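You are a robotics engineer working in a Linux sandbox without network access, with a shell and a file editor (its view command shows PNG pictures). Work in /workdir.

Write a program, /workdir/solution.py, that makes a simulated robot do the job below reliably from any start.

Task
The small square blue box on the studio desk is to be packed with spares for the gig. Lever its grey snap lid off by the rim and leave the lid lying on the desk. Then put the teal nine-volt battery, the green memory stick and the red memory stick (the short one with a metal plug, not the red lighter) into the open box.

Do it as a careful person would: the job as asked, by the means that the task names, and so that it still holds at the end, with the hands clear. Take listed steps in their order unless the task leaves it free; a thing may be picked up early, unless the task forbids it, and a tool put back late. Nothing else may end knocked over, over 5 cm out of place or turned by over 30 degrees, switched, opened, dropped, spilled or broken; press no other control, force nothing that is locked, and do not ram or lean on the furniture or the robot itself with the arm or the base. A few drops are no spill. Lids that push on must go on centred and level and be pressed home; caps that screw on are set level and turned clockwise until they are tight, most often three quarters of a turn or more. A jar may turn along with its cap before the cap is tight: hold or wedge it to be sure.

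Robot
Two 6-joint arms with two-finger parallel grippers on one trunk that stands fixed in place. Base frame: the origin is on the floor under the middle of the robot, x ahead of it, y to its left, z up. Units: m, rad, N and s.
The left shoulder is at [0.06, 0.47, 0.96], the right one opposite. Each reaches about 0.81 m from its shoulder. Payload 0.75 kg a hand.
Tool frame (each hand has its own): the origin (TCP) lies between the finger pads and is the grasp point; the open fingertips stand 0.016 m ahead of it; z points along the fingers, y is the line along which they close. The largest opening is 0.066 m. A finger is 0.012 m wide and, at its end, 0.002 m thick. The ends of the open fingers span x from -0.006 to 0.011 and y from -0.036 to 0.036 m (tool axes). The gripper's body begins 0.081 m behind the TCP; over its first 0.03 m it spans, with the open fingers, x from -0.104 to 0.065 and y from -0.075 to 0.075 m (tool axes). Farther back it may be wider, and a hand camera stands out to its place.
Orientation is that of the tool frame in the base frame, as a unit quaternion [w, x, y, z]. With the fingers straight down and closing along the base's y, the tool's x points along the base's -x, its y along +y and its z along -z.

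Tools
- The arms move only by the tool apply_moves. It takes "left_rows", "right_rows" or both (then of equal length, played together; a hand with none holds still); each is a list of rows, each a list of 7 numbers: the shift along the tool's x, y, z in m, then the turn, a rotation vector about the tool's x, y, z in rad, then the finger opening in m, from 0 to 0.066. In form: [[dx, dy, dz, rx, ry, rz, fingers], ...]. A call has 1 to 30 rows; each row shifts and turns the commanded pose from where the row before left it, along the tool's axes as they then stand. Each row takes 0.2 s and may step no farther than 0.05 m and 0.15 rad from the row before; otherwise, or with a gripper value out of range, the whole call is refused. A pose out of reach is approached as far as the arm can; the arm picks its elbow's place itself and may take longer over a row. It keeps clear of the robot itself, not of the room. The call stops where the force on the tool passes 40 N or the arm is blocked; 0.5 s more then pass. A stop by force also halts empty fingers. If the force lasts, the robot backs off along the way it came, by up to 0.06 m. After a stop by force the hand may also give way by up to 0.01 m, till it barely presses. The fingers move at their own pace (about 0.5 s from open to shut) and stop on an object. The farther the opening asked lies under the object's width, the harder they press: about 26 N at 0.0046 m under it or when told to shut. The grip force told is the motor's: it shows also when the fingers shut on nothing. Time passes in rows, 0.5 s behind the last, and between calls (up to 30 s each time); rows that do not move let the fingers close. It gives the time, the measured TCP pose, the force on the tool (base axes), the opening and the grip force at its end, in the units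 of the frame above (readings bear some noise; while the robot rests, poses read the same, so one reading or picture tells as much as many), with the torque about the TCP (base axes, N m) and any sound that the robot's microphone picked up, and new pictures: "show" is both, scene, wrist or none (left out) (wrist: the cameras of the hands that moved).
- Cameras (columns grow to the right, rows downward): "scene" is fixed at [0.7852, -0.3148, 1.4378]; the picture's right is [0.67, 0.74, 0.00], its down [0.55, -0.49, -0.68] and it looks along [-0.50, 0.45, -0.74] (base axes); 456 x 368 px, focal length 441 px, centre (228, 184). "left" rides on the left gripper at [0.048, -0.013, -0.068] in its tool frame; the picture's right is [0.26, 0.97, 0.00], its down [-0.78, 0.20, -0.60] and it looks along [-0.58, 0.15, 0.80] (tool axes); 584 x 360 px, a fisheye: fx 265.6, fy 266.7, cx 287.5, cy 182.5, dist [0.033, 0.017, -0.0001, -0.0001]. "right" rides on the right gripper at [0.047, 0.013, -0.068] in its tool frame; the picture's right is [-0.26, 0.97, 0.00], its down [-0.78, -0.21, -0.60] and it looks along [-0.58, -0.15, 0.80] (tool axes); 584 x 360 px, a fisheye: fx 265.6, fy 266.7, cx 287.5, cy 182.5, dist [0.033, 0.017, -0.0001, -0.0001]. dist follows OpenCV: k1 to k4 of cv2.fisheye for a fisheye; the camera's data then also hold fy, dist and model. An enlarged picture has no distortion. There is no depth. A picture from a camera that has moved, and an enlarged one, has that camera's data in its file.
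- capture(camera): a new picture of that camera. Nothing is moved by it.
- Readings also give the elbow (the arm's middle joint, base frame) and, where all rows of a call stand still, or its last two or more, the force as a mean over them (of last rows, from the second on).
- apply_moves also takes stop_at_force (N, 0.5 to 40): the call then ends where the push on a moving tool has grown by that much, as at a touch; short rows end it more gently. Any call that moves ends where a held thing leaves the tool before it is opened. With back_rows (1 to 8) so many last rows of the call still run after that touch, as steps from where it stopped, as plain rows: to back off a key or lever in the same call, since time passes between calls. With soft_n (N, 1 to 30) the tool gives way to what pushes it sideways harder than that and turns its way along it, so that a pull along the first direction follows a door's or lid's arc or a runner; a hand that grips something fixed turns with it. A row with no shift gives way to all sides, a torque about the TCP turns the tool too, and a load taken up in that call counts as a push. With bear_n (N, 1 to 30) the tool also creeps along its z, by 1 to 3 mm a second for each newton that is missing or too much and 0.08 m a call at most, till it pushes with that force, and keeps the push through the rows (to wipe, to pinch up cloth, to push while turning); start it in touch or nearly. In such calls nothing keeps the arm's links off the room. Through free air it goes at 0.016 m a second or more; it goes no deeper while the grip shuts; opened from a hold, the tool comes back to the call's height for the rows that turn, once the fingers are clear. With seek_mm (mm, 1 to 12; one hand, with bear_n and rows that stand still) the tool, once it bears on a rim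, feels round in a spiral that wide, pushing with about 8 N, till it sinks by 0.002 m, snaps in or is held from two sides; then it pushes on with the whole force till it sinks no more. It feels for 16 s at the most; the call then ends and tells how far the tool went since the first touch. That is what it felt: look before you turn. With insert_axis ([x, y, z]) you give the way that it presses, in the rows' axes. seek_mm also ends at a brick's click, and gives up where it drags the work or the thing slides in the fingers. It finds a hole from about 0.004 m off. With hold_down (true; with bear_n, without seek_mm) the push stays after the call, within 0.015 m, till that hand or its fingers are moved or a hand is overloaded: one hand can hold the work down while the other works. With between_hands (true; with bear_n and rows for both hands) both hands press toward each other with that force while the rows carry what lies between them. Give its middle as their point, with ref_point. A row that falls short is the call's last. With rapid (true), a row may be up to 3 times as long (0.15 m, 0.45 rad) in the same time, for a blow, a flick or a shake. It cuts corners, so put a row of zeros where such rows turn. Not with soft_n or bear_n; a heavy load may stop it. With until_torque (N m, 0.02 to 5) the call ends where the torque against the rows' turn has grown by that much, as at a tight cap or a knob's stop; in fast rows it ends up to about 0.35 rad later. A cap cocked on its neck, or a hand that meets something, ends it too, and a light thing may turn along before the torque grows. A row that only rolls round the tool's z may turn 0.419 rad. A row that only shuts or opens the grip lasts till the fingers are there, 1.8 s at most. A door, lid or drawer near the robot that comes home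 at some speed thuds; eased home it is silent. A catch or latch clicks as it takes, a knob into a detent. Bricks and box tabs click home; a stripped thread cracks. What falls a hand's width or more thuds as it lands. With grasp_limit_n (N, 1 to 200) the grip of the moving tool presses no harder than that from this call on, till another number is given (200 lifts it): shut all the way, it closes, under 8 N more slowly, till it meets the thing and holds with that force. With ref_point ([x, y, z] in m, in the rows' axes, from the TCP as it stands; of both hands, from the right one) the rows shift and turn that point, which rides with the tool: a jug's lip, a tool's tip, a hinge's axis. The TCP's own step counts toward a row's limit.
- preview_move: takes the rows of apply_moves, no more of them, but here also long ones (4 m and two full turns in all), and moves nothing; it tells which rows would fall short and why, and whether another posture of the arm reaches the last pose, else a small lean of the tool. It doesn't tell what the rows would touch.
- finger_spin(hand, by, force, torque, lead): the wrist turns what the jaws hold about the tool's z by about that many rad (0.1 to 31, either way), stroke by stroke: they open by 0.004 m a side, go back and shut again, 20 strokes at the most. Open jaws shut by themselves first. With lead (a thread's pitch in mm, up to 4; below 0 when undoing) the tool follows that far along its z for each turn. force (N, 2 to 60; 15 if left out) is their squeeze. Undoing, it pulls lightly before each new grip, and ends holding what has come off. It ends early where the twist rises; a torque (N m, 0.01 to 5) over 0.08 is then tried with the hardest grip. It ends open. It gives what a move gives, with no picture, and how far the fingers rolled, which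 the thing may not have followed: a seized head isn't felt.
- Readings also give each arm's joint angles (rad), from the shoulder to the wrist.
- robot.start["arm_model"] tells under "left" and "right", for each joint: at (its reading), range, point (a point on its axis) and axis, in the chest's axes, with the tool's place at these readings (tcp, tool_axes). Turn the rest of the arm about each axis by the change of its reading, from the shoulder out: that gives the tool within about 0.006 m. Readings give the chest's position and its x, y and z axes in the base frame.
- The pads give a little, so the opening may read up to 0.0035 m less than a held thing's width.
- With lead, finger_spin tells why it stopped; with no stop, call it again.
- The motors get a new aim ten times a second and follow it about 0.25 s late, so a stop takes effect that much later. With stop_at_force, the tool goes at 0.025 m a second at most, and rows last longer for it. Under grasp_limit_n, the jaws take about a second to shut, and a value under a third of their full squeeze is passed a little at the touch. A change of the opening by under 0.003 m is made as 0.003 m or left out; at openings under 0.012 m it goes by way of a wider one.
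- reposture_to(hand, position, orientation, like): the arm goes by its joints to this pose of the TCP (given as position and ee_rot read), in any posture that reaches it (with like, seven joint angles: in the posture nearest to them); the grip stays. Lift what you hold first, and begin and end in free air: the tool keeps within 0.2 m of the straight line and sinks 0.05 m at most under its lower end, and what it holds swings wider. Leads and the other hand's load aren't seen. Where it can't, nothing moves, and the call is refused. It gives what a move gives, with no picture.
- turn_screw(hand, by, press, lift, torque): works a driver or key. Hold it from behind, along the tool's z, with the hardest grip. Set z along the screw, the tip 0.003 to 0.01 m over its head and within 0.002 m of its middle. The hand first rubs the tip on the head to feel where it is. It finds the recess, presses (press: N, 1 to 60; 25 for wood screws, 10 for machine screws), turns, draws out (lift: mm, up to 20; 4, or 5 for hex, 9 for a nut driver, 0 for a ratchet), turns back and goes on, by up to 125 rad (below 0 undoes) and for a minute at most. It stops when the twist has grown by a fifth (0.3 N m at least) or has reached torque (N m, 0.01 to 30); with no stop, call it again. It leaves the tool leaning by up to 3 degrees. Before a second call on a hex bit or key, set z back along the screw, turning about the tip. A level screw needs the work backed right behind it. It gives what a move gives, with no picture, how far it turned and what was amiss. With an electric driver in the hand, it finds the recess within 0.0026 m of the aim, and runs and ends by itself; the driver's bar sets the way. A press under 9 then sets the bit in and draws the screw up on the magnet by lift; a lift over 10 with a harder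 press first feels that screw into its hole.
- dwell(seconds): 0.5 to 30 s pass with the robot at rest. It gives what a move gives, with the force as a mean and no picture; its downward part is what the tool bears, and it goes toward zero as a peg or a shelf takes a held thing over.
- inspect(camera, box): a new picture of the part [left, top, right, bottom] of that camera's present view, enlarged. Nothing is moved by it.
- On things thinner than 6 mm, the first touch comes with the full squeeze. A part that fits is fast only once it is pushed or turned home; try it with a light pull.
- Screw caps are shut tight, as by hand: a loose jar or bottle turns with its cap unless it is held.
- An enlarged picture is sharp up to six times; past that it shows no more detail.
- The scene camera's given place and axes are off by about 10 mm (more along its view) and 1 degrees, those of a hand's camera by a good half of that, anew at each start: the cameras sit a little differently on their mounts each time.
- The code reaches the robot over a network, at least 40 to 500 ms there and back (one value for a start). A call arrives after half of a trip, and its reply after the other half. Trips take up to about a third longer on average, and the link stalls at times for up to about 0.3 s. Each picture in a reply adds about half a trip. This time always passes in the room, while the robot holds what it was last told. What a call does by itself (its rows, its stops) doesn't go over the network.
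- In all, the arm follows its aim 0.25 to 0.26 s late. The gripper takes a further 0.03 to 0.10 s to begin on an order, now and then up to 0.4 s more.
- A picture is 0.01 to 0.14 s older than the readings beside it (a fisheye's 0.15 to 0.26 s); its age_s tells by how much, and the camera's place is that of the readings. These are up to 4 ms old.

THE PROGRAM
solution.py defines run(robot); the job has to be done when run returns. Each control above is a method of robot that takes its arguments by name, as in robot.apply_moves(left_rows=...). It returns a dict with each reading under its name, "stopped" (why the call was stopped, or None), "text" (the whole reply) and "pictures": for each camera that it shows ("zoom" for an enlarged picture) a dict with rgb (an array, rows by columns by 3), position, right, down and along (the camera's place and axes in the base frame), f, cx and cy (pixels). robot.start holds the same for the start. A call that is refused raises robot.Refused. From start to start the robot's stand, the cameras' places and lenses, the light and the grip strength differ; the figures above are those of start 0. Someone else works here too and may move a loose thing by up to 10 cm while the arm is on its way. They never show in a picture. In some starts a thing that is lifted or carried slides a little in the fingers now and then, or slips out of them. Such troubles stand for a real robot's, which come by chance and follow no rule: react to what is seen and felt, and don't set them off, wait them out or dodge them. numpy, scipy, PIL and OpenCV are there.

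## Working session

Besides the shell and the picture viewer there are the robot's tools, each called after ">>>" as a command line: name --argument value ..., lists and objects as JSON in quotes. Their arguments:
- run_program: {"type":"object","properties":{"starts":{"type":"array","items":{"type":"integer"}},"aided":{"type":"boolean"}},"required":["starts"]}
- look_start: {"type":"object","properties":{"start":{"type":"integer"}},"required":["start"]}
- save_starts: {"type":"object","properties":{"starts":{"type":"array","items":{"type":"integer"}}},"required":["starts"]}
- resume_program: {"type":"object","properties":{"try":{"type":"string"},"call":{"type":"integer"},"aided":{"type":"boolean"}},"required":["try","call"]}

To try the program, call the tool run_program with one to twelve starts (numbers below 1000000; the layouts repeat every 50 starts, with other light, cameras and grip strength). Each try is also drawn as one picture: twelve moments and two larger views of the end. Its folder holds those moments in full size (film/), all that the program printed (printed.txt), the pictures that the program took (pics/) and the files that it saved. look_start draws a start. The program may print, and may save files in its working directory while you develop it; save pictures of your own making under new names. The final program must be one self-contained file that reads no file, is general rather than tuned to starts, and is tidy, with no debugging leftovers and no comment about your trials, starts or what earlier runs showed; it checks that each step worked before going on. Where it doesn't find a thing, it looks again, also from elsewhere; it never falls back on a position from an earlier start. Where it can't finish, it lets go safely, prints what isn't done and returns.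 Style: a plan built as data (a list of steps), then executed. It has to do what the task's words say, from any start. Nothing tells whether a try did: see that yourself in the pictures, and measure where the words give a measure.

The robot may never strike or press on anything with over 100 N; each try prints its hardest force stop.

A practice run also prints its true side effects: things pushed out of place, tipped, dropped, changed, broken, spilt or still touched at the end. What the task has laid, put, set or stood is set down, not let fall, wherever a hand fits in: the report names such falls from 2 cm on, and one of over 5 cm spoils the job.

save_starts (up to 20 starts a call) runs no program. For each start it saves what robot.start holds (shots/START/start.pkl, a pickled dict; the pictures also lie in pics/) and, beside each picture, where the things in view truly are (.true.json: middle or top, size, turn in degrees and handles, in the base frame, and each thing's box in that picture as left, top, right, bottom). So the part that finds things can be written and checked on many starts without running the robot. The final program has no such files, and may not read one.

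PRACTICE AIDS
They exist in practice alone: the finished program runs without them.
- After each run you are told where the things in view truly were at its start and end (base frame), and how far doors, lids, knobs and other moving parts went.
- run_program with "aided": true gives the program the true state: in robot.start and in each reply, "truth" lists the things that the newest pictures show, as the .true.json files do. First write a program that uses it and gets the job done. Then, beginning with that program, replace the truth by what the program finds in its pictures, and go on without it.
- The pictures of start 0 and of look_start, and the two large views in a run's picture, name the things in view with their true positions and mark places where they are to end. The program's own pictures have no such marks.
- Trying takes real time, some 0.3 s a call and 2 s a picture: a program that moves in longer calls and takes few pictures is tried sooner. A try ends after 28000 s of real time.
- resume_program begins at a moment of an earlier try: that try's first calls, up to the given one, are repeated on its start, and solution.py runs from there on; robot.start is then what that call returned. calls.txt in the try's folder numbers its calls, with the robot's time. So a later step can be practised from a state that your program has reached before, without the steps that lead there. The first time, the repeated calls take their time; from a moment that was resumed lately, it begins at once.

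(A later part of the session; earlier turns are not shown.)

>>> run_program --starts '[400,401,402,403,404,405,406,407,408,409,410,411]' --aided false

```text
start 400: the program ran to its end; ended at 307 s after 172 calls; force stops 0; side effects: none; picture: runs/088_start400/film.png
truly, at the start (base frame, m): ear plug box middle [0.49, 0.08, 0.771], turned -90.0 degrees; nine volt battery middle [0.53, -0.14, 0.792], turned -90.0 degrees; memory stick middle [0.476, -0.08, 0.787], turned -90.0 degrees; memory stick middle [0.566, -0.07, 0.787], turned -90.0 degrees; laptop lid middle [0.526, -0.191, 0.78], turned to -0.0 degrees (shut 0.0, open 103.0); laptop middle [0.533, -0.191, 0.761], turned -86.0 degrees; ear plug box lid middle [0.49, 0.08, 0.803], turned -90.0 degrees; white adapter lead middle [0.565, 0.027, 0.759]; usb plug middle [0.566, 0.02, 0.754], turned 80.0 degrees; kick fader middle [0.464, -0.498, 0.815], slid to -0.0 (shut 0.0, open 0.08); first f key middle [0.514, -0.524, 0.856], turned to -0.0 degrees (shut 0.0, open 4.0); jack plug middle [0.622, 0.006, 0.754], turned 13.0 degrees; snare fader middle [0.464, -0.533, 0.815], slid to -0.0 (shut 0.0, open 0.08); first f sharp key middle [0.534, -0.536, 0.865], turned to -0.0 degrees (shut 0.0, open 6.0); first g key middle [0.51, -0.548, 0.855], turned to -0.0 degrees (shut 0.0, open 4.0); usb plug middle [0.674, -0.019, 0.754], turned 38.0 degrees
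truly, at the end (base frame, m): ear plug box middle [0.486, 0.087, 0.771], turned -88.0 degrees; nine volt battery middle [0.484, 0.081, 0.762], turned -175.0 degrees; memory stick middle [0.489, 0.086, 0.783], turned -137.0 degrees; memory stick middle [0.487, 0.086, 0.775], turned -126.0 degrees; ear plug box lid middle [0.49, 0.224, 0.761], turned -93.0 degrees; kick fader middle [0.464, -0.498, 0.815], slid to -0.0 (shut 0.0, open 0.08); laptop lid middle [0.526, -0.191, 0.78], turned to -0.0 degrees (shut 0.0, open 103.0); first f key middle [0.514, -0.524, 0.856], turned to -0.0 degrees (shut 0.0, open 4.0); laptop middle [0.533, -0.191, 0.761], turned -86.0 degrees; first g key middle [0.51, -0.548, 0.855], turned to -0.0 degrees (shut 0.0, open 4.0); first f sharp key middle [0.534, -0.536, 0.865], turned to -0.0 degrees (shut 0.0, open 6.0); first a key middle [0.51, -0.57, 0.855], turned to -0.0 degrees (shut 0.0, open 4.0); first g sharp key middle [0.534, -0.559, 0.865], turned to -0.0 degrees (shut 0.0, open 6.0); bass fader middle [0.464, -0.602, 0.815], slid to -0.0 (shut 0.0, open 0.08); first a sharp key middle [0.534, -0.581, 0.865], turned to -0.0 degrees (shut 0.0, open 6.0); first b key middle [0.515, -0.594, 0.856], turned to -0.0 degrees (shut 0.0, open 4.0)
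truly, parts that move: laptop lid turns from 0 (shut) to 103 (open) degrees: -0 at the start, -0 to -0 on the way, -0 at the end; kick fader slides from 0 (shut) to 80 (open) mm: -0 at the start, -0 to -0 on the way, -0 at the end; first f key turns from 0 (shut) to 4 (open) degrees: -0 at the start, -0 to -0 on the way, -0 at the end; snare fader slides from 0 (shut) to 80 (open) mm: -0 at the start, -0 to -0 on the way, -0 at the end; first f sharp key turns from 0 (shut) to 6 (open) degrees: -0 at the start, -0 to -0 on the way, -0 at the end; first g key turns from 0 (shut) to 4 (open) degrees: -0 at the start, -0 to -0 on the way, -0 at the end; red keyboard arp button slides from 0 (shut) to 2 (open) mm: -0 at the start, -0 to -0 on the way, -0 at the end; red keyboard octave down button slides from 0 (shut) to 2 (open) mm: -0 at the start, -0 to -0 on the way, -0 at the end
put the battery into the box: the battery has moved
Done.

start 401: the program ran to its end; ended at 366 s after 192 calls; force stops 0; side effects: none; picture: runs/088_start401/film.png
truly, at the start (base frame, m): ear plug box middle [0.49, 0.13, 0.771], turned -90.0 degrees; nine volt battery middle [0.53, -0.09, 0.792], turned -90.0 degrees; memory stick middle [0.476, -0.03, 0.787], turned -90.0 degrees; memory stick middle [0.566, -0.02, 0.787], turned -90.0 degrees; ear plug box lid middle [0.49, 0.13, 0.803], turned -90.0 degrees; laptop lid middle [0.526, -0.141, 0.78], turned to -0.0 degrees (shut 0.0, open 103.0); laptop middle [0.533, -0.141, 0.761], turned -86.0 degrees; white adapter lead middle [0.565, 0.077, 0.759]; usb plug middle [0.566, 0.07, 0.754], turned 80.0 degrees; video adapter middle [0.62, 0.165, 0.755], turned 76.0 degrees; jack plug middle [0.622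, 0.056, 0.754], turned 13.0 degrees; loose usb cable middle [0.66, 0.181, 0.755]; kick fader middle [0.464, -0.448, 0.815], slid to -0.0 (shut 0.0, open 0.08); usb plug middle [0.677, 0.315, 0.754], turned -62.0 degrees; first f key middle [0.514, -0.474, 0.856], turned to -0.0 degrees (shut 0.0, open 4.0); usb plug middle [0.674, 0.031, 0.754], turned 38.0 degrees
truly, at the end (base frame, m): ear plug box middle [0.492, 0.126, 0.771], turned -95.0 degrees; nine volt battery middle [0.492, 0.127, 0.762], turned 84.0 degrees; memory stick middle [0.493, 0.125, 0.783], turned -133.0 degrees; memory stick middle [0.493, 0.125, 0.775], turned -136.0 degrees; ear plug box lid middle [0.495, 0.27, 0.761], turned -108.0 degrees; first g key middle [0.51, -0.498, 0.855], turned to -0.0 degrees (shut 0.0, open 4.0); first a key middle [0.51, -0.52, 0.855], turned to -0.0 degrees (shut 0.0, open 4.0); laptop lid middle [0.526, -0.141, 0.78], turned to -0.0 degrees (shut 0.0, open 103.0); first b key middle [0.515, -0.544, 0.856], turned to -0.0 degrees (shut 0.0, open 4.0); first a sharp key middle [0.534, -0.531, 0.865], turned to -0.0 degrees (shut 0.0, open 6.0); laptop middle [0.533, -0.141, 0.761], turned -86.0 degrees; red keyboard octave down button middle [0.625, -0.421, 0.88], slid to -0.0 (shut 0.0, open 0.002); red keyboard arp button middle [0.625, -0.451, 0.88], slid to -0.0 (shut 0.0, open 0.002); white adapter lead middle [0.565, 0.077, 0.759]; video adapter middle [0.62, 0.165, 0.755], turned 76.0 degrees; usb plug middle [0.566, 0.07, 0.754], turned 80.0 degrees
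truly, parts that move: laptop lid turns from 0 (shut) to 103 (open) degrees: -0 at the start, -0 to -0 on the way, -0 at the end; kick fader slides from 0 (shut) to 80 (open) mm: -0 at the start, -0 to -0 on the way, -0 at the end; first f key turns from 0 (shut) to 4 (open) degrees: -0 at the start, -0 to -0 on the way, -0 at the end; snare fader slides from 0 (shut) to 80 (open) mm: -0 at the start, -0 to -0 on the way, -0 at the end; first g key turns from 0 (shut) to 4 (open) degrees: -0 at the start, -0 to -0 on the way, -0 at the end; hats fader slides from 0 (shut) to 80 (open) mm: -0 at the start, -0 to -0 on the way, -0 at the end; first f sharp key turns from 0 (shut) to 6 (open) degrees: -0 at the start, -0 to -0 on the way, -0 at the end; first g sharp key turns from 0 (shut) to 6 (open) degrees: -0 at the start, -0 to -0 on the way, -0 at the end
put the battery into the box: stopped in row 7 (left hand): the held thing left the tool; the commanded pose is now the measured one
put the green memory stick into the box: the green memory stick has moved
Done.

start 402: the program ran to its end; ended at 177 s after 108 calls; force stops 0; side effects: none; picture: runs/088_start402/film.png
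truly, at the start (base frame, m): ear plug box middle [0.39, 0.08, 0.771], turned -90.0 degrees; nine volt battery middle [0.43, -0.14, 0.792], turned -90.0 degrees; memory stick middle [0.376, -0.08, 0.787], turned -90.0 degrees; memory stick middle [0.466, -0.07, 0.787], turned -90.0 degrees; ear plug box lid middle [0.39, 0.08, 0.803], turned -90.0 degrees; laptop lid middle [0.426, -0.191, 0.78], turned to -0.0 degrees (shut 0.0, open 103.0); laptop middle [0.433, -0.191, 0.761], turned -86.0 degrees; white adapter lead middle [0.465, 0.027, 0.759]; usb plug middle [0.466, 0.02, 0.754], turned 80.0 degrees; video adapter middle [0.52, 0.115, 0.755], turned 76.0 degrees; jack plug middle [0.522, 0.006, 0.754], turned 13.0 degrees; loose usb cable middle [0.559, 0.132, 0.755]; usb plug middle [0.574, -0.019, 0.754], turned 38.0 degrees; usb plug middle [0.577, 0.266, 0.754], turned -62.0 degrees; usb hub lead middle [0.628, -0.226, 0.754]; usb hub middle [0.666, -0.07, 0.76], turned -78.0 degrees
truly, at the end (base frame, m): ear plug box middle [0.39, 0.079, 0.771], turned -90.0 degrees; nine volt battery middle [0.394, 0.075, 0.762], turned -8.0 degrees; memory stick middle [0.394, 0.079, 0.783], turned -54.0 degrees; memory stick middle [0.393, 0.081, 0.775], turned -39.0 degrees; ear plug box lid middle [0.4, 0.223, 0.761], turned -93.0 degrees; laptop lid middle [0.426, -0.191, 0.78], turned to -0.0 degrees (shut 0.0, open 103.0); laptop middle [0.433, -0.191, 0.761], turned -86.0 degrees; first f key middle [0.414, -0.524, 0.856], turned to -0.0 degrees (shut 0.0, open 4.0); snare fader middle [0.364, -0.533, 0.815], slid to -0.0 (shut 0.0, open 0.08); first f sharp key middle [0.434, -0.536, 0.865], turned to -0.0 degrees (shut 0.0, open 6.0); red keyboard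 octave down button middle [0.525, -0.471, 0.88], slid to -0.0 (shut 0.0, open 0.002); first g sharp key middle [0.434, -0.559, 0.865], turned to -0.0 degrees (shut 0.0, open 6.0); red keyboard arp button middle [0.525, -0.501, 0.88], slid to -0.0 (shut 0.0, open 0.002); hats fader middle [0.364, -0.567, 0.815], slid to -0.0 (shut 0.0, open 0.08); first a sharp key middle [0.434, -0.581, 0.865], turned to -0.0 degrees (shut 0.0, open 6.0); first b key middle [0.415, -0.594, 0.856], turned to -0.0 degrees (shut 0.0, open 4.0)
truly, parts that move: laptop lid turns from 0 (shut) to 103 (open) degrees: -0 at the start, -0 to -0 on the way, -0 at the end; kick fader slides from 0 (shut) to 80 (open) mm: -0 at the start, -0 to -0 on the way, -0 at the end; snare fader slides from 0 (shut) to 80 (open) mm: -0 at the start, -0 to -0 on the way, -0 at the end; hats fader slides from 0 (shut) to 80 (open) mm: -0 at the start, -0 to -0 on the way, -0 at the end; bass fader slides from 0 (shut) to 80 (open) mm: -0 at the start, -0 to -0 on the way, -0 at the end; second c key turns from 0 (shut) to 4 (open) degrees: -0 at the start, -0 to -0 on the way, -0 at the end; second d key turns from 0 (shut) to 4 (open) degrees: -0 at the start, -0 to -0 on the way, -0 at the end; keys fader slides from 0 (shut) to 80 (open) mm: -0 at the start, -0 to -0 on the way, -0 at the end
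put the battery into the box: the battery has moved
Done.

start 403: the program ran to its end; ended at 294 s after 155 calls; force stops 0; side effects: none; picture: runs/088_start403/film.png
truly, at the start (base frame, m): ear plug box middle [0.44, 0.13, 0.771], turned -90.0 degrees; nine volt battery middle [0.48, -0.09, 0.792], turned -90.0 degrees; memory stick middle [0.426, -0.03, 0.787], turned -90.0 degrees; memory stick middle [0.516, -0.02, 0.787], turned -90.0 degrees; laptop lid middle [0.476, -0.141, 0.78], turned to -0.0 degrees (shut 0.0, open 103.0); laptop middle [0.483, -0.141, 0.761], turned -86.0 degrees; ear plug box lid middle [0.44, 0.13, 0.803], turned -90.0 degrees; white adapter lead middle [0.515, 0.077, 0.759]; usb plug middle [0.516, 0.07, 0.754], turned 80.0 degrees; jack plug middle [0.572, 0.056, 0.754], turned 13.0 degrees; usb plug middle [0.624, 0.031, 0.754], turned 38.0 degrees; kick fader middle [0.414, -0.448, 0.815], slid to -0.0 (shut 0.0, open 0.08); video adapter middle [0.57, 0.165, 0.755], turned 76.0 degrees; red keyboard octave down button middle [0.575, -0.421, 0.88], slid to -0.0 (shut 0.0, open 0.002); usb hub lead middle [0.678, -0.176, 0.754]; first f key middle [0.464, -0.474, 0.856], turned to -0.0 degrees (shut 0.0, open 4.0)
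truly, at the end (base frame, m): ear plug box middle [0.449, 0.118, 0.771], turned -89.0 degrees; nine volt battery middle [0.446, 0.125, 0.762], turned -87.0 degrees; memory stick middle [0.45, 0.117, 0.783], turned -128.0 degrees; memory stick middle [0.451, 0.118, 0.775], turned -128.0 degrees; ear plug box lid middle [0.454, 0.27, 0.761], turned -90.0 degrees; first f key middle [0.464, -0.474, 0.856], turned to -0.0 degrees (shut 0.0, open 4.0); snare fader middle [0.414, -0.483, 0.815], slid to -0.0 (shut 0.0, open 0.08); first g key middle [0.46, -0.498, 0.855], turned to -0.0 degrees (shut 0.0, open 4.0); first f sharp key middle [0.484, -0.486, 0.865], turned to -0.0 degrees (shut 0.0, open 6.0); hats fader middle [0.414, -0.517, 0.815], slid to -0.0 (shut 0.0, open 0.08); first g sharp key middle [0.484, -0.509, 0.865], turned to -0.0 degrees (shut 0.0, open 6.0); laptop lid middle [0.476, -0.141, 0.78], turned to -0.0 degrees (shut 0.0, open 103.0); first a sharp key middle [0.484, -0.531, 0.865], turned to -0.0 degrees (shut 0.0, open 6.0); bass fader middle [0.414, -0.552, 0.815], slid to -0.0 (shut 0.0, open 0.08); laptop middle [0.483, -0.141, 0.761], turned -86.0 degrees; keys fader middle [0.414, -0.586, 0.815], slid to -0.0 (shut 0.0, open 0.08)
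truly, parts that move: laptop lid turns from 0 (shut) to 103 (open) degrees: -0 at the start, -0 to -0 on the way, -0 at the end; kick fader slides from 0 (shut) to 80 (open) mm: -0 at the start, -0 to -0 on the way, -0 at the end; red keyboard octave down button slides from 0 (shut) to 2 (open) mm: -0 at the start, -0 to -0 on the way, -0 at the end; first f key turns from 0 (shut) to 4 (open) degrees: -0 at the start, -0 to -0 on the way, -0 at the end; snare fader slides from 0 (shut) to 80 (open) mm: -0 at the start, -0 to -0 on the way, -0 at the end; first g key turns from 0 (shut) to 4 (open) degrees: -0 at the start, -0 to -0 on the way, -0 at the end; hats fader slides from 0 (shut) to 80 (open) mm: -0 at the start, -0 to -0 on the way, -0 at the end; first a key turns from 0 (shut) to 4 (open) degrees: -0 at the start, -0 to -0 on the way, -0 at the end
Done.

start 404: the program ran to its end; ended at 192 s after 103 calls; force stops 0; side effects: none; picture: runs/088_start404/film.png
truly, at the start (base frame, m): ear plug box middle [0.44, 0.03, 0.771], turned -90.0 degrees; nine volt battery middle [0.48, -0.19, 0.792], turned -90.0 degrees; memory stick middle [0.426, -0.13, 0.787], turned -90.0 degrees; memory stick middle [0.516, -0.12, 0.787], turned -90.0 degrees; laptop lid middle [0.476, -0.241, 0.78], turned to -0.0 degrees (shut 0.0, open 103.0); ear plug box lid middle [0.44, 0.03, 0.803], turned -90.0 degrees; laptop middle [0.483, -0.241, 0.761], turned -86.0 degrees; white adapter lead middle [0.515, -0.023, 0.759]; usb plug middle [0.516, -0.03, 0.754], turned 80.0 degrees; jack plug middle [0.572, -0.044, 0.754], turned 13.0 degrees; kick fader middle [0.414, -0.548, 0.815], slid to -0.0 (shut 0.0, open 0.08); video adapter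 middle [0.57, 0.065, 0.755], turned 76.0 degrees; first f key middle [0.464, -0.574, 0.856], turned to -0.0 degrees (shut 0.0, open 4.0); usb plug middle [0.624, -0.069, 0.754], turned 38.0 degrees; first f sharp key middle [0.484, -0.586, 0.865], turned to -0.0 degrees (shut 0.0, open 6.0); loose usb cable middle [0.61, 0.081, 0.755]
truly, at the end (base frame, m): ear plug box middle [0.442, 0.034, 0.771], turned -87.0 degrees; nine volt battery middle [0.443, 0.034, 0.762], turned -5.0 degrees; memory stick middle [0.442, 0.035, 0.783], turned -38.0 degrees; memory stick middle [0.438, 0.035, 0.775], turned -47.0 degrees; laptop lid middle [0.476, -0.241, 0.78], turned to -0.0 degrees (shut 0.0, open 103.0); laptop middle [0.483, -0.241, 0.761], turned -86.0 degrees; ear plug box lid middle [0.457, 0.171, 0.761], turned -91.0 degrees; kick fader middle [0.414, -0.548, 0.815], slid to -0.0 (shut 0.0, open 0.08); first f key middle [0.464, -0.574, 0.856], turned to -0.0 degrees (shut 0.0, open 4.0); snare fader middle [0.414, -0.583, 0.815], slid to -0.0 (shut 0.0, open 0.08); first f sharp key middle [0.484, -0.586, 0.865], turned to -0.0 degrees (shut 0.0, open 6.0); first g key middle [0.46, -0.598, 0.855], turned to -0.0 degrees (shut 0.0, open 4.0); first g sharp key middle [0.484, -0.609, 0.865], turned to -0.0 degrees (shut 0.0, open 6.0); hats fader middle [0.414, -0.617, 0.815], slid to -0.0 (shut 0.0, open 0.08); first a key middle [0.46, -0.62, 0.855], turned to -0.0 degrees (shut 0.0, open 4.0); first a sharp key middle [0.484, -0.631, 0.865], turned to -0.0 degrees (shut 0.0, open 6.0)
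truly, parts that move: laptop lid turns from 0 (shut) to 103 (open) degrees: -0 at the start, -0 to -0 on the way, -0 at the end; kick fader slides from 0 (shut) to 80 (open) mm: -0 at the start, -0 to -0 on the way, -0 at the end; first f key turns from 0 (shut) to 4 (open) degrees: -0 at the start, -0 to -0 on the way, -0 at the end; first f sharp key turns from 0 (shut) to 6 (open) degrees: -0 at the start, -0 to -0 on the way, -0 at the end; snare fader slides from 0 (shut) to 80 (open) mm: -0 at the start, -0 to -0 on the way, -0 at the end; first g key turns from 0 (shut) to 4 (open) degrees: -0 at the start, -0 to -0 on the way, -0 at the end; first g sharp key turns from 0 (shut) to 6 (open) degrees: -0 at the start, -0 to -0 on the way, -0 at the end; hats fader slides from 0 (shut) to 80 (open) mm: -0 at the start, -0 to -0 on the way, -0 at the end
Done.

start 405: the program ran to its end; ended at 303 s after 177 calls; force stops 0; side effects: none; picture: runs/088_start405/film.png
truly, at the start (base frame, m): ear plug box middle [0.44, 0.08, 0.771], turned -90.0 degrees; nine volt battery middle [0.48, -0.14, 0.792], turned -90.0 degrees; memory stick middle [0.426, -0.08, 0.787], turned -90.0 degrees; memory stick middle [0.516, -0.07, 0.787], turned -90.0 degrees; laptop lid middle [0.476, -0.191, 0.78], turned to -0.0 degrees (shut 0.0, open 103.0); ear plug box lid middle [0.44, 0.08, 0.803], turned -90.0 degrees; laptop middle [0.483, -0.191, 0.761], turned -86.0 degrees; white adapter lead middle [0.515, 0.027, 0.759]; usb plug middle [0.516, 0.02, 0.754], turned 80.0 degrees; jack plug middle [0.572, 0.006, 0.754], turned 13.0 degrees; usb plug middle [0.624, -0.019, 0.754], turned 38.0 degrees; video adapter middle [0.57, 0.115,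 0.755], turned 76.0 degrees; loose usb cable middle [0.61, 0.131, 0.755]; usb hub lead middle [0.678, -0.226, 0.754]; kick fader middle [0.414, -0.498, 0.815], slid to -0.0 (shut 0.0, open 0.08); usb hub middle [0.716, -0.07, 0.76], turned -78.0 degrees
truly, at the end (base frame, m): ear plug box middle [0.433, 0.073, 0.771], turned -105.0 degrees; nine volt battery middle [0.436, 0.069, 0.762], turned -108.0 degrees; memory stick middle [0.434, 0.073, 0.783], turned -154.0 degrees; memory stick middle [0.435, 0.073, 0.775], turned -147.0 degrees; ear plug box lid middle [0.447, 0.217, 0.761], turned -102.0 degrees; kick fader middle [0.414, -0.498, 0.815], slid to -0.0 (shut 0.0, open 0.08); laptop lid middle [0.476, -0.191, 0.78], turned to -0.0 degrees (shut 0.0, open 103.0); first f key middle [0.464, -0.524, 0.856], turned to -0.0 degrees (shut 0.0, open 4.0); laptop middle [0.483, -0.191, 0.761], turned -86.0 degrees; snare fader middle [0.414, -0.533, 0.815], slid to -0.0 (shut 0.0, open 0.08); first f sharp key middle [0.484, -0.536, 0.865], turned to -0.0 degrees (shut 0.0, open 6.0); first g key middle [0.46, -0.548, 0.855], turned to -0.0 degrees (shut 0.0, open 4.0); hats fader middle [0.414, -0.567, 0.815], slid to -0.0 (shut 0.0, open 0.08); first g sharp key middle [0.484, -0.559, 0.865], turned to -0.0 degrees (shut 0.0, open 6.0); first a key middle [0.46, -0.57, 0.855], turned to -0.0 degrees (shut 0.0, open 4.0); first a sharp key middle [0.484, -0.581, 0.865], turned to -0.0 degrees (shut 0.0, open 6.0)
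truly, parts that move: laptop lid turns from 0 (shut) to 103 (open) degrees: -0 at the start, -0 to -0 on the way, -0 at the end; kick fader slides from 0 (shut) to 80 (open) mm: -0 at the start, -0 to -0 on the way, -0 at the end; first f key turns from 0 (shut) to 4 (open) degrees: -0 at the start, -0 to -0 on the way, -0 at the end; snare fader slides from 0 (shut) to 80 (open) mm: -0 at the start, -0 to -0 on the way, -0 at the end; first g key turns from 0 (shut) to 4 (open) degrees: -0 at the start, -0 to -0 on the way, -0 at the end; first f sharp key turns from 0 (shut) to 6 (open) degrees: -0 at the start, -0 to -0 on the way, -0 at the end; hats fader slides from 0 (shut) to 80 (open) mm: -0 at the start, -0 to -0 on the way, -0 at the end; first g sharp key turns from 0 (shut) to 6 (open) degrees: -0 at the start, -0 to -0 on the way, -0 at the end
put the battery into the box: the battery is not where it was
Done.

start 406: the program ran to its end; ended at 271 s after 161 calls; force stops 0; side effects: none; picture: runs/088_start406/film.png
truly, at the start (base frame, m): ear plug box middle [0.49, 0.08, 0.771], turned -90.0 degrees; nine volt battery middle [0.53, -0.14, 0.792], turned -90.0 degrees; memory stick middle [0.476, -0.08, 0.787], turned -90.0 degrees; memory stick middle [0.566, -0.07, 0.787], turned -90.0 degrees; ear plug box lid middle [0.49, 0.08, 0.803], turned -90.0 degrees; white adapter lead middle [0.565, 0.027, 0.759]; usb plug middle [0.566, 0.02, 0.754], turned 80.0 degrees; video adapter middle [0.62, 0.115, 0.755], turned 76.0 degrees; laptop lid middle [0.526, -0.191, 0.78], turned to -0.0 degrees (shut 0.0, open 103.0); loose usb cable middle [0.66, 0.131, 0.755]; jack plug middle [0.622, 0.006, 0.754], turned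 13.0 degrees; laptop middle [0.533, -0.191, 0.761], turned -86.0 degrees; usb plug middle [0.677, 0.265, 0.754], turned -62.0 degrees; usb plug middle [0.674, -0.019, 0.754], turned 38.0 degrees; loose audio cable middle [0.752, 0.108, 0.763]; loose usb cable middle [0.753, 0.081, 0.758]
truly, at the end (base frame, m): ear plug box middle [0.493, 0.081, 0.771], turned -86.0 degrees; nine volt battery middle [0.492, 0.08, 0.762], turned -87.0 degrees; memory stick middle [0.493, 0.081, 0.783], turned -128.0 degrees; memory stick middle [0.497, 0.078, 0.775], turned -137.0 degrees; ear plug box lid middle [0.491, 0.226, 0.761], turned -95.0 degrees; laptop lid middle [0.526, -0.191, 0.78], turned to -0.0 degrees (shut 0.0, open 103.0); first f key middle [0.514, -0.524, 0.856], turned to -0.0 degrees (shut 0.0, open 4.0); laptop middle [0.533, -0.191, 0.761], turned -86.0 degrees; first g key middle [0.51, -0.548, 0.855], turned to -0.0 degrees (shut 0.0, open 4.0); first f sharp key middle [0.534, -0.536, 0.865], turned to -0.0 degrees (shut 0.0, open 6.0); first a key middle [0.51, -0.57, 0.855], turned to -0.0 degrees (shut 0.0, open 4.0); first g sharp key middle [0.534, -0.559, 0.865], turned to -0.0 degrees (shut 0.0, open 6.0); first a sharp key middle [0.534, -0.581, 0.865], turned to -0.0 degrees (shut 0.0, open 6.0); first b key middle [0.515, -0.594, 0.856], turned to -0.0 degrees (shut 0.0, open 4.0); second c key middle [0.515, -0.614, 0.856], turned to -0.0 degrees (shut 0.0, open 4.0); keys fader middle [0.464, -0.636, 0.815], slid to -0.0 (shut 0.0, open 0.08)
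truly, parts that move: laptop lid turns from 0 (shut) to 103 (open) degrees: -0 at the start, -0 to -0 on the way, -0 at the end; kick fader slides from 0 (shut) to 80 (open) mm: -0 at the start, -0 to -0 on the way, -0 at the end; snare fader slides from 0 (shut) to 80 (open) mm: -0 at the start, -0 to -0 on the way, -0 at the end; first f key turns from 0 (shut) to 4 (open) degrees: -0 at the start, -0 to -0 on the way, -0 at the end; first g key turns from 0 (shut) to 4 (open) degrees: -0 at the start, -0 to -0 on the way, -0 at the end; first f sharp key turns from 0 (shut) to 6 (open) degrees: -0 at the start, -0 to -0 on the way, -0 at the end; hats fader slides from 0 (shut) to 80 (open) mm: -0 at the start, -0 to -0 on the way, -0 at the end; first a key turns from 0 (shut) to 4 (open) degrees: -0 at the start, -0 to -0 on the way, -0 at the end
Done.

start 407: the program ran to its end; ended at 278 s after 168 calls; force stops 0; side effects: none; picture: runs/088_start407/film.png
truly, at the start (base frame, m): ear plug box middle [0.49, 0.13, 0.771], turned -90.0 degrees; nine volt battery middle [0.53, -0.09, 0.792], turned -90.0 degrees; memory stick middle [0.476, -0.03, 0.787], turned -90.0 degrees; memory stick middle [0.566, -0.02, 0.787], turned -90.0 degrees; ear plug box lid middle [0.49, 0.13, 0.803], turned -90.0 degrees; laptop lid middle [0.526, -0.141, 0.78], turned to -0.0 degrees (shut 0.0, open 103.0); white adapter lead middle [0.565, 0.077, 0.759]; usb plug middle [0.566, 0.07, 0.754], turned 80.0 degrees; laptop middle [0.533, -0.141, 0.761], turned -86.0 degrees; video adapter middle [0.62, 0.165, 0.755], turned 76.0 degrees; jack plug middle [0.622, 0.056, 0.754], turned 13.0 degrees; loose usb cable middle [0.66, 0.181, 0.755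]
truly, at the end (base frame, m): ear plug box middle [0.49, 0.135, 0.771], turned -87.0 degrees; nine volt battery middle [0.489, 0.135, 0.762], turned -88.0 degrees; memory stick middle [0.493, 0.135, 0.783], turned -123.0 degrees; memory stick middle [0.491, 0.135, 0.775], turned -125.0 degrees; ear plug box lid middle [0.492, 0.277, 0.761], turned -86.0 degrees; first f key middle [0.514, -0.474, 0.856], turned to -0.0 degrees (shut 0.0, open 4.0); first g key middle [0.51, -0.498, 0.855], turned to -0.0 degrees (shut 0.0, open 4.0); first f sharp key middle [0.534, -0.486, 0.865], turned to -0.0 degrees (shut 0.0, open 6.0); first g sharp key middle [0.534, -0.509, 0.865], turned to -0.0 degrees (shut 0.0, open 6.0); laptop lid middle [0.526, -0.141, 0.78], turned to -0.0 degrees (shut 0.0, open 103.0); bass fader middle [0.464, -0.552, 0.815], slid to -0.0 (shut 0.0, open 0.08); first a sharp key middle [0.534, -0.531, 0.865], turned to -0.0 degrees (shut 0.0, open 6.0); laptop middle [0.533, -0.141, 0.761], turned -86.0 degrees; red keyboard octave down button middle [0.625, -0.421, 0.88], slid to -0.0 (shut 0.0, open 0.002); keys fader middle [0.464, -0.586, 0.815], slid to -0.0 (shut 0.0, open 0.08); guitar fader middle [0.464, -0.621, 0.815], slid to -0.0 (shut 0.0, open 0.08)
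truly, parts that move: laptop lid turns from 0 (shut) to 103 (open) degrees: -0 at the start, -0 to -0 on the way, -0 at the end; kick fader slides from 0 (shut) to 80 (open) mm: -0 at the start, -0 to -0 on the way, -0 at the end; snare fader slides from 0 (shut) to 80 (open) mm: -0 at the start, -0 to -0 on the way, -0 at the end; first f key turns from 0 (shut) to 4 (open) degrees: -0 at the start, -0 to -0 on the way, -0 at the end; first g key turns from 0 (shut) to 4 (open) degrees: -0 at the start, -0 to -0 on the way, -0 at the end; hats fader slides from 0 (shut) to 80 (open) mm: -0 at the start, -0 to -0 on the way, -0 at the end; bass fader slides from 0 (shut) to 80 (open) mm: -0 at the start, -0 to -0 on the way, -0 at the end; red keyboard octave down button slides from 0 (shut) to 2 (open) mm: -0 at the start, -0 to -0 on the way, -0 at the end
Done.

start 408: the program ran to its end; ended at 191 s after 104 calls; force stops 0; side effects: none; picture: runs/088_start408/film.png
truly, at the start (base frame, m): ear plug box middle [0.39, 0.08, 0.771], turned -90.0 degrees; nine volt battery middle [0.43, -0.14, 0.792], turned -90.0 degrees; memory stick middle [0.376, -0.08, 0.787], turned -90.0 degrees; memory stick middle [0.466, -0.07, 0.787], turned -90.0 degrees; laptop lid middle [0.426, -0.191, 0.78], turned to -0.0 degrees (shut 0.0, open 103.0); laptop middle [0.433, -0.191, 0.761], turned -86.0 degrees; ear plug box lid middle [0.39, 0.08, 0.803], turned -90.0 degrees; white adapter lead middle [0.465, 0.027, 0.759]; usb plug middle [0.466, 0.02, 0.754], turned 80.0 degrees; usb plug middle [0.574, -0.019, 0.754], turned 38.0 degrees; video adapter middle [0.52, 0.115, 0.755], turned 76.0 degrees; usb hub lead middle [0.628, -0.226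, 0.754]; loose usb cable middle [0.56, 0.131, 0.755]; usb hub middle [0.666, -0.07, 0.76], turned -78.0 degrees; lighter middle [0.649, 0.032, 0.757], turned -164.0 degrees; loose audio cable middle [0.689, -0.02, 0.782]
truly, at the end (base frame, m): ear plug box middle [0.389, 0.077, 0.771], turned -90.0 degrees; nine volt battery middle [0.391, 0.076, 0.762], turned -8.0 degrees; memory stick middle [0.392, 0.078, 0.783], turned -42.0 degrees; memory stick middle [0.386, 0.077, 0.775], turned -44.0 degrees; ear plug box lid middle [0.394, 0.225, 0.761], turned -93.0 degrees; kick fader middle [0.364, -0.498, 0.815], slid to -0.0 (shut 0.0, open 0.08); laptop lid middle [0.426, -0.191, 0.78], turned to -0.0 degrees (shut 0.0, open 103.0); first f key middle [0.414, -0.524, 0.856], turned to -0.0 degrees (shut 0.0, open 4.0); laptop middle [0.433, -0.191, 0.761], turned -86.0 degrees; first f sharp key middle [0.434, -0.536, 0.865], turned to -0.0 degrees (shut 0.0, open 6.0); snare fader middle [0.364, -0.533, 0.815], slid to -0.0 (shut 0.0, open 0.08); first g key middle [0.41, -0.548, 0.855], turned to -0.0 degrees (shut 0.0, open 4.0); red keyboard octave down button middle [0.525, -0.471, 0.88], slid to -0.0 (shut 0.0, open 0.002); first g sharp key middle [0.434, -0.559, 0.865], turned to -0.0 degrees (shut 0.0, open 6.0); first a key middle [0.41, -0.57, 0.855], turned to -0.0 degrees (shut 0.0, open 4.0); hats fader middle [0.364, -0.567, 0.815], slid to -0.0 (shut 0.0, open 0.08)
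truly, parts that move: laptop lid turns from 0 (shut) to 103 (open) degrees: -0 at the start, -0 to -0 on the way, -0 at the end; kick fader slides from 0 (shut) to 80 (open) mm: -0 at the start, -0 to -0 on the way, -0 at the end; first f key turns from 0 (shut) to 4 (open) degrees: -0 at the start, -0 to -0 on the way, -0 at the end; first f sharp key turns from 0 (shut) to 6 (open) degrees: -0 at the start, -0 to -0 on the way, -0 at the end; snare fader slides from 0 (shut) to 80 (open) mm: -0 at the start, -0 to -0 on the way, -0 at the end; first g key turns from 0 (shut) to 4 (open) degrees: -0 at the start, -0 to -0 on the way, -0 at the end; first g sharp key turns from 0 (shut) to 6 (open) degrees: -0 at the start, -0 to -0 on the way, -0 at the end; first a key turns from 0 (shut) to 4 (open) degrees: -0 at the start, -0 to -0 on the way, -0 at the end
put the green memory stick into the box: the green memory stick has moved
Done.

start 409: the program ran to its end; ended at 308 s after 157 calls; force stops 0; side effects: none; picture: runs/088_start409/film.png
truly, at the start (base frame, m): ear plug box middle [0.44, 0.13, 0.771], turned -90.0 degrees; nine volt battery middle [0.48, -0.09, 0.792], turned -90.0 degrees; memory stick middle [0.426, -0.03, 0.787], turned -90.0 degrees; memory stick middle [0.516, -0.02, 0.787], turned -90.0 degrees; laptop lid middle [0.476, -0.141, 0.78], turned to -0.0 degrees (shut 0.0, open 103.0); laptop middle [0.483, -0.141, 0.761], turned -86.0 degrees; ear plug box lid middle [0.44, 0.13, 0.803], turned -90.0 degrees; white adapter lead middle [0.515, 0.077, 0.759]; usb plug middle [0.516, 0.07, 0.754], turned 80.0 degrees; jack plug middle [0.572, 0.056, 0.754], turned 13.0 degrees; kick fader middle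 [0.414, -0.448, 0.815], slid to -0.0 (shut 0.0, open 0.08); usb plug middle [0.624, 0.031, 0.754], turned 38.0 degrees; video adapter middle [0.57, 0.165, 0.755], turned 76.0 degrees; first f key middle [0.464, -0.474, 0.856], turned to -0.0 degrees (shut 0.0, open 4.0); usb hub lead middle [0.678, -0.176, 0.754]; snare fader middle [0.414, -0.483, 0.815], slid to -0.0 (shut 0.0, open 0.08)
truly, at the end (base frame, m): ear plug box middle [0.442, 0.132, 0.771], turned -84.0 degrees; nine volt battery middle [0.441, 0.133, 0.762], turned -176.0 degrees; memory stick middle [0.446, 0.13, 0.783], turned -133.0 degrees; memory stick middle [0.442, 0.132, 0.775], turned -133.0 degrees; kick fader middle [0.414, -0.448, 0.815], slid to -0.0 (shut 0.0, open 0.08); ear plug box lid middle [0.443, 0.276, 0.761], turned -95.0 degrees; first f key middle [0.464, -0.474, 0.856], turned to -0.0 degrees (shut 0.0, open 4.0); snare fader middle [0.414, -0.483, 0.815], slid to -0.0 (shut 0.0, open 0.08); first g key middle [0.46, -0.498, 0.855], turned to -0.0 degrees (shut 0.0, open 4.0); first f sharp key middle [0.484, -0.486, 0.865], turned to -0.0 degrees (shut 0.0, open 6.0); hats fader middle [0.414, -0.517, 0.815], slid to -0.0 (shut 0.0, open 0.08); first a key middle [0.46, -0.52, 0.855], turned to -0.0 degrees (shut 0.0, open 4.0); first g sharp key middle [0.484, -0.509, 0.865], turned to -0.0 degrees (shut 0.0, open 6.0); laptop lid middle [0.476, -0.141, 0.78], turned to -0.0 degrees (shut 0.0, open 103.0); red keyboard octave down button middle [0.575, -0.421, 0.88], slid to -0.0 (shut 0.0, open 0.002); first a sharp key middle [0.484, -0.531, 0.865], turned to -0.0 degrees (shut 0.0, open 6.0)
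truly, parts that move: laptop lid turns from 0 (shut) to 103 (open) degrees: -0 at the start, -0 to -0 on the way, -0 at the end; kick fader slides from 0 (shut) to 80 (open) mm: -0 at the start, -0 to -0 on the way, -0 at the end; first f key turns from 0 (shut) to 4 (open) degrees: -0 at the start, -0 to -0 on the way, -0 at the end; snare fader slides from 0 (shut) to 80 (open) mm: -0 at the start, -0 to -0 on the way, -0 at the end; red keyboard octave down button slides from 0 (shut) to 2 (open) mm: -0 at the start, -0 to -0 on the way, -0 at the end; first g key turns from 0 (shut) to 4 (open) degrees: -0 at the start, -0 to -0 on the way, -0 at the end; first f sharp key turns from 0 (shut) to 6 (open) degrees: -0 at the start, -0 to -0 on the way, -0 at the end; hats fader slides from 0 (shut) to 80 (open) mm: -0 at the start, -0 to -0 on the way, -0 at the end
Done.

start 410: the program ran to its end; ended at 238 s after 115 calls; force stops 0; side effects: none; picture: runs/088_start410/film.png
truly, at the start (base frame, m): ear plug box middle [0.44, 0.03, 0.771], turned -90.0 degrees; nine volt battery middle [0.48, -0.19, 0.792], turned -90.0 degrees; memory stick middle [0.426, -0.13, 0.787], turned -90.0 degrees; memory stick middle [0.516, -0.12, 0.787], turned -90.0 degrees; ear plug box lid middle [0.44, 0.03, 0.803], turned -90.0 degrees; laptop lid middle [0.476, -0.241, 0.78], turned to -0.0 degrees (shut 0.0, open 103.0); laptop middle [0.483, -0.241, 0.761], turned -86.0 degrees; white adapter lead middle [0.515, -0.023, 0.759]; usb plug middle [0.516, -0.03, 0.754], turned 80.0 degrees; video adapter middle [0.57, 0.065, 0.755], turned 76.0 degrees; loose usb cable middle [0.61, 0.081, 0.755]; jack plug middle [0.572, -0.044, 0.754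], turned 13.0 degrees; usb plug middle [0.627, 0.215, 0.754], turned -62.0 degrees; usb plug middle [0.624, -0.069, 0.754], turned 38.0 degrees; kick fader middle [0.414, -0.548, 0.815], slid to -0.0 (shut 0.0, open 0.08); red keyboard octave down button middle [0.575, -0.521, 0.88], slid to -0.0 (shut 0.0, open 0.002)
truly, at the end (base frame, m): ear plug box middle [0.439, 0.029, 0.771], turned -88.0 degrees; nine volt battery middle [0.441, 0.029, 0.762], turned -9.0 degrees; memory stick middle [0.439, 0.029, 0.783], turned -39.0 degrees; memory stick middle [0.44, 0.031, 0.775], turned -49.0 degrees; laptop lid middle [0.476, -0.241, 0.78], turned to -0.0 degrees (shut 0.0, open 103.0); laptop middle [0.483, -0.241, 0.761], turned -86.0 degrees; ear plug box lid middle [0.445, 0.172, 0.761], turned -91.0 degrees; first f key middle [0.464, -0.574, 0.856], turned to -0.0 degrees (shut 0.0, open 4.0); snare fader middle [0.414, -0.583, 0.815], slid to -0.0 (shut 0.0, open 0.08); first f sharp key middle [0.484, -0.586, 0.865], turned to -0.0 degrees (shut 0.0, open 6.0); red keyboard octave down button middle [0.575, -0.521, 0.88], slid to -0.0 (shut 0.0, open 0.002); hats fader middle [0.414, -0.617, 0.815], slid to -0.0 (shut 0.0, open 0.08); first g sharp key middle [0.484, -0.609, 0.865], turned to -0.0 degrees (shut 0.0, open 6.0); first a sharp key middle [0.484, -0.631, 0.865], turned to -0.0 degrees (shut 0.0, open 6.0); bass fader middle [0.414, -0.652, 0.815], slid to -0.0 (shut 0.0, open 0.08); usb plug middle [0.627, 0.215, 0.754], turned -62.0 degrees
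truly, parts that move: laptop lid turns from 0 (shut) to 103 (open) degrees: -0 at the start, -0 to -0 on the way, -0 at the end; kick fader slides from 0 (shut) to 80 (open) mm: -0 at the start, -0 to -0 on the way, -0 at the end; red keyboard octave down button slides from 0 (shut) to 2 (open) mm: -0 at the start, -0 to -0 on the way, -0 at the end; first f key turns from 0 (shut) to 4 (open) degrees: -0 at the start, -0 to -0 on the way, -0 at the end; snare fader slides from 0 (shut) to 80 (open) mm: -0 at the start, -0 to -0 on the way, -0 at the end; first f sharp key turns from 0 (shut) to 6 (open) degrees: -0 at the start, -0 to -0 on the way, -0 at the end; first g key turns from 0 (shut) to 4 (open) degrees: -0 at the start, -0 to -0 on the way, -0 at the end; hats fader slides from 0 (shut) to 80 (open) mm: -0 at the start, -0 to -0 on the way, -0 at the end
Done.

start 411: the program ran to its end; ended at 291 s after 161 calls; force stops 0; side effects: none; picture: runs/088_start411/film.png
truly, at the start (base frame, m): ear plug box middle [0.44, 0.08, 0.771], turned -90.0 degrees; nine volt battery middle [0.48, -0.14, 0.792], turned -90.0 degrees; memory stick middle [0.426, -0.08, 0.787], turned -90.0 degrees; memory stick middle [0.516, -0.07, 0.787], turned -90.0 degrees; ear plug box lid middle [0.44, 0.08, 0.803], turned -90.0 degrees; video adapter middle [0.57, 0.115, 0.755], turned 76.0 degrees; white adapter lead middle [0.515, 0.027, 0.759]; loose usb cable middle [0.61, 0.131, 0.755]; usb plug middle [0.627, 0.265, 0.754], turned -62.0 degrees; usb plug middle [0.516, 0.02, 0.754], turned 80.0 degrees; laptop lid middle [0.476, -0.191, 0.78], turned to -0.0 degrees (shut 0.0, open 103.0); jack plug middle [0.572, 0.006, 0.754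], turned 13.0 degrees; laptop middle [0.483, -0.191, 0.761], turned -86.0 degrees; loose audio cable middle [0.702, 0.108, 0.763]; loose usb cable middle [0.703, 0.081, 0.758]; usb plug middle [0.624, -0.019, 0.754], turned 38.0 degrees
truly, at the end (base frame, m): ear plug box middle [0.442, 0.089, 0.771], turned -86.0 degrees; nine volt battery middle [0.443, 0.09, 0.762], turned -87.0 degrees; memory stick middle [0.445, 0.088, 0.783], turned -125.0 degrees; memory stick middle [0.444, 0.086, 0.775], turned -127.0 degrees; kick fader middle [0.414, -0.498, 0.815], slid to -0.0 (shut 0.0, open 0.08); ear plug box lid middle [0.46, 0.225, 0.761], turned -95.0 degrees; laptop lid middle [0.476, -0.191, 0.78], turned to -0.0 degrees (shut 0.0, open 103.0); snare fader middle [0.414, -0.533, 0.815], slid to -0.0 (shut 0.0, open 0.08); laptop middle [0.483, -0.191, 0.761], turned -86.0 degrees; hats fader middle [0.414, -0.567, 0.815], slid to -0.0 (shut 0.0, open 0.08); first a key middle [0.46, -0.57, 0.855], turned to -0.0 degrees (shut 0.0, open 4.0); first b key middle [0.465, -0.594, 0.856], turned to -0.0 degrees (shut 0.0, open 4.0); bass fader middle [0.414, -0.602, 0.815], slid to -0.0 (shut 0.0, open 0.08); second c key middle [0.465, -0.614, 0.856], turned to -0.0 degrees (shut 0.0, open 4.0); keys fader middle [0.414, -0.636, 0.815], slid to -0.0 (shut 0.0, open 0.08); second d key middle [0.461, -0.638, 0.855], turned to -0.0 degrees (shut 0.0, open 4.0)
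truly, parts that move: laptop lid turns from 0 (shut) to 103 (open) degrees: -0 at the start, -0 to -0 on the way, -0 at the end; kick fader slides from 0 (shut) to 80 (open) mm: -0 at the start, -0 to -0 on the way, -0 at the end; first f key turns from 0 (shut) to 4 (open) degrees: -0 at the start, -0 to -0 on the way, -0 at the end; snare fader slides from 0 (shut) to 80 (open) mm: -0 at the start, -0 to -0 on the way, -0 at the end; first g key turns from 0 (shut) to 4 (open) degrees: -0 at the start, -0 to -0 on the way, -0 at the end; hats fader slides from 0 (shut) to 80 (open) mm: -0 at the start, -0 to -0 on the way, -0 at the end; first g sharp key turns from 0 (shut) to 6 (open) degrees: -0 at the start, -0 to -0 on the way, -0 at the end; first a key turns from 0 (shut) to 4 (open) degrees: -0 at the start, -0 to -0 on the way, -0 at the end
put the battery into the box: the battery has moved
Done.
```

View /workdir/runs/088_start401/film.png

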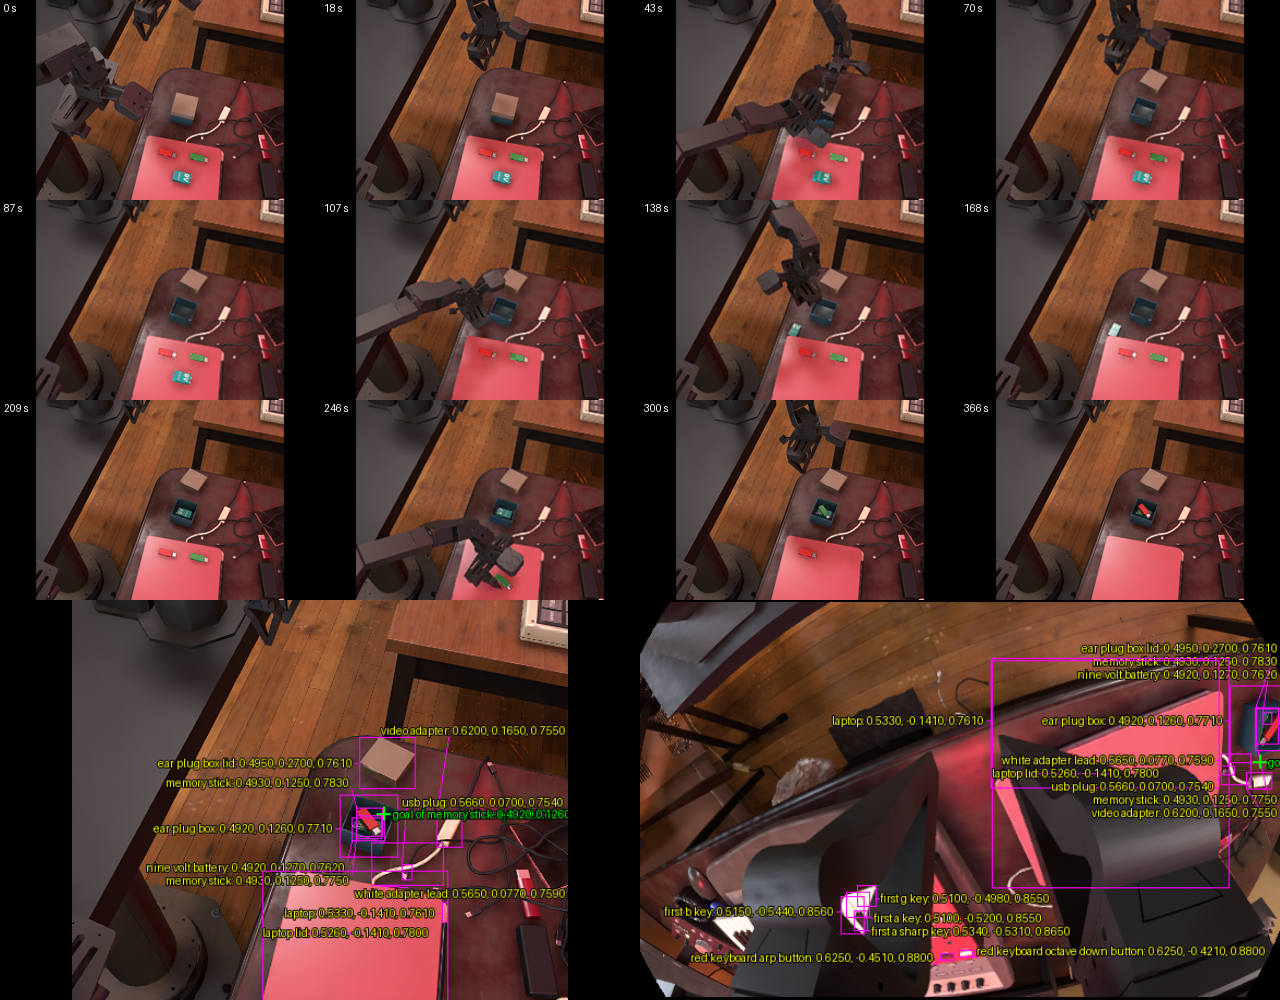

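```bash
cd /workdir && cat > dev/ends.py <<'E'
import sys,glob,cv2,numpy as np
ims=[]
for d in sorted(glob.glob(f'/workdir/runs/{sys.argv[1]}_*')):
    f=sorted(glob.glob(d+'/film/*.png'))[-1]; im=cv2.imread(f); im=cv2.resize(im,(456,368))
    im=cv2.resize(im[110:368,50:420],(370,258)); cv2.putText(im,d[-3:],(4,18),0,.6,(255,255,255),2); ims.append(im)
while len(ims)%4: ims.append(0*ims[0])
cv2.imwrite('/workdir/viz/ends.png',np.vstack([np.hstack(ims[k:k+4]) for k in range(0,len(ims),4)]))
E
python3 dev/ends.py 088; grep -n '#' solution.py | grep -v -- '----' | cut -c1-170
```

```text
108:# How well a pixel suits a colour, from log(R/G), log(G/B) and its brightness.
525:SPARE_REACH = 0.042  # nearer to full stretch, the joints' friction reads as a large force
647:Berth = namedtuple("Berth", "height neighbour")  # over the desk, and how far aside a neighbour's middle lies
651:NARROW, WIDE = 0.012, 0.022  # how much wider than the item the jaws stand as they close in
776:# Ways of the left and the right lower fingertip, as (out from the box's middle, over the desk) in mm.
780:SPRUNG, GOOD_BITE = 0.012, 0.015  # overhangs that show the snap undone, and that give a firm pinch
781:CARRIED_RIM = 0.115  # the height at which the lid clears the box, however steeply it hangs
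782:FIRM_BEARING, HARDEST_BEARING = 0.024, 0.036  # how far the two commands together lie inside the box
783:HARDEST_LIFT = 0.036  # how far a command may lie over its fingertip
858:FULL_VIEW = 0.85  # with less of a thing in sight, its distance is misjudged
911:            # A free descent shows how far the command truly is from where it was reckoned to be.
1384:# A vital step is one without which the later ones cannot be done.
```

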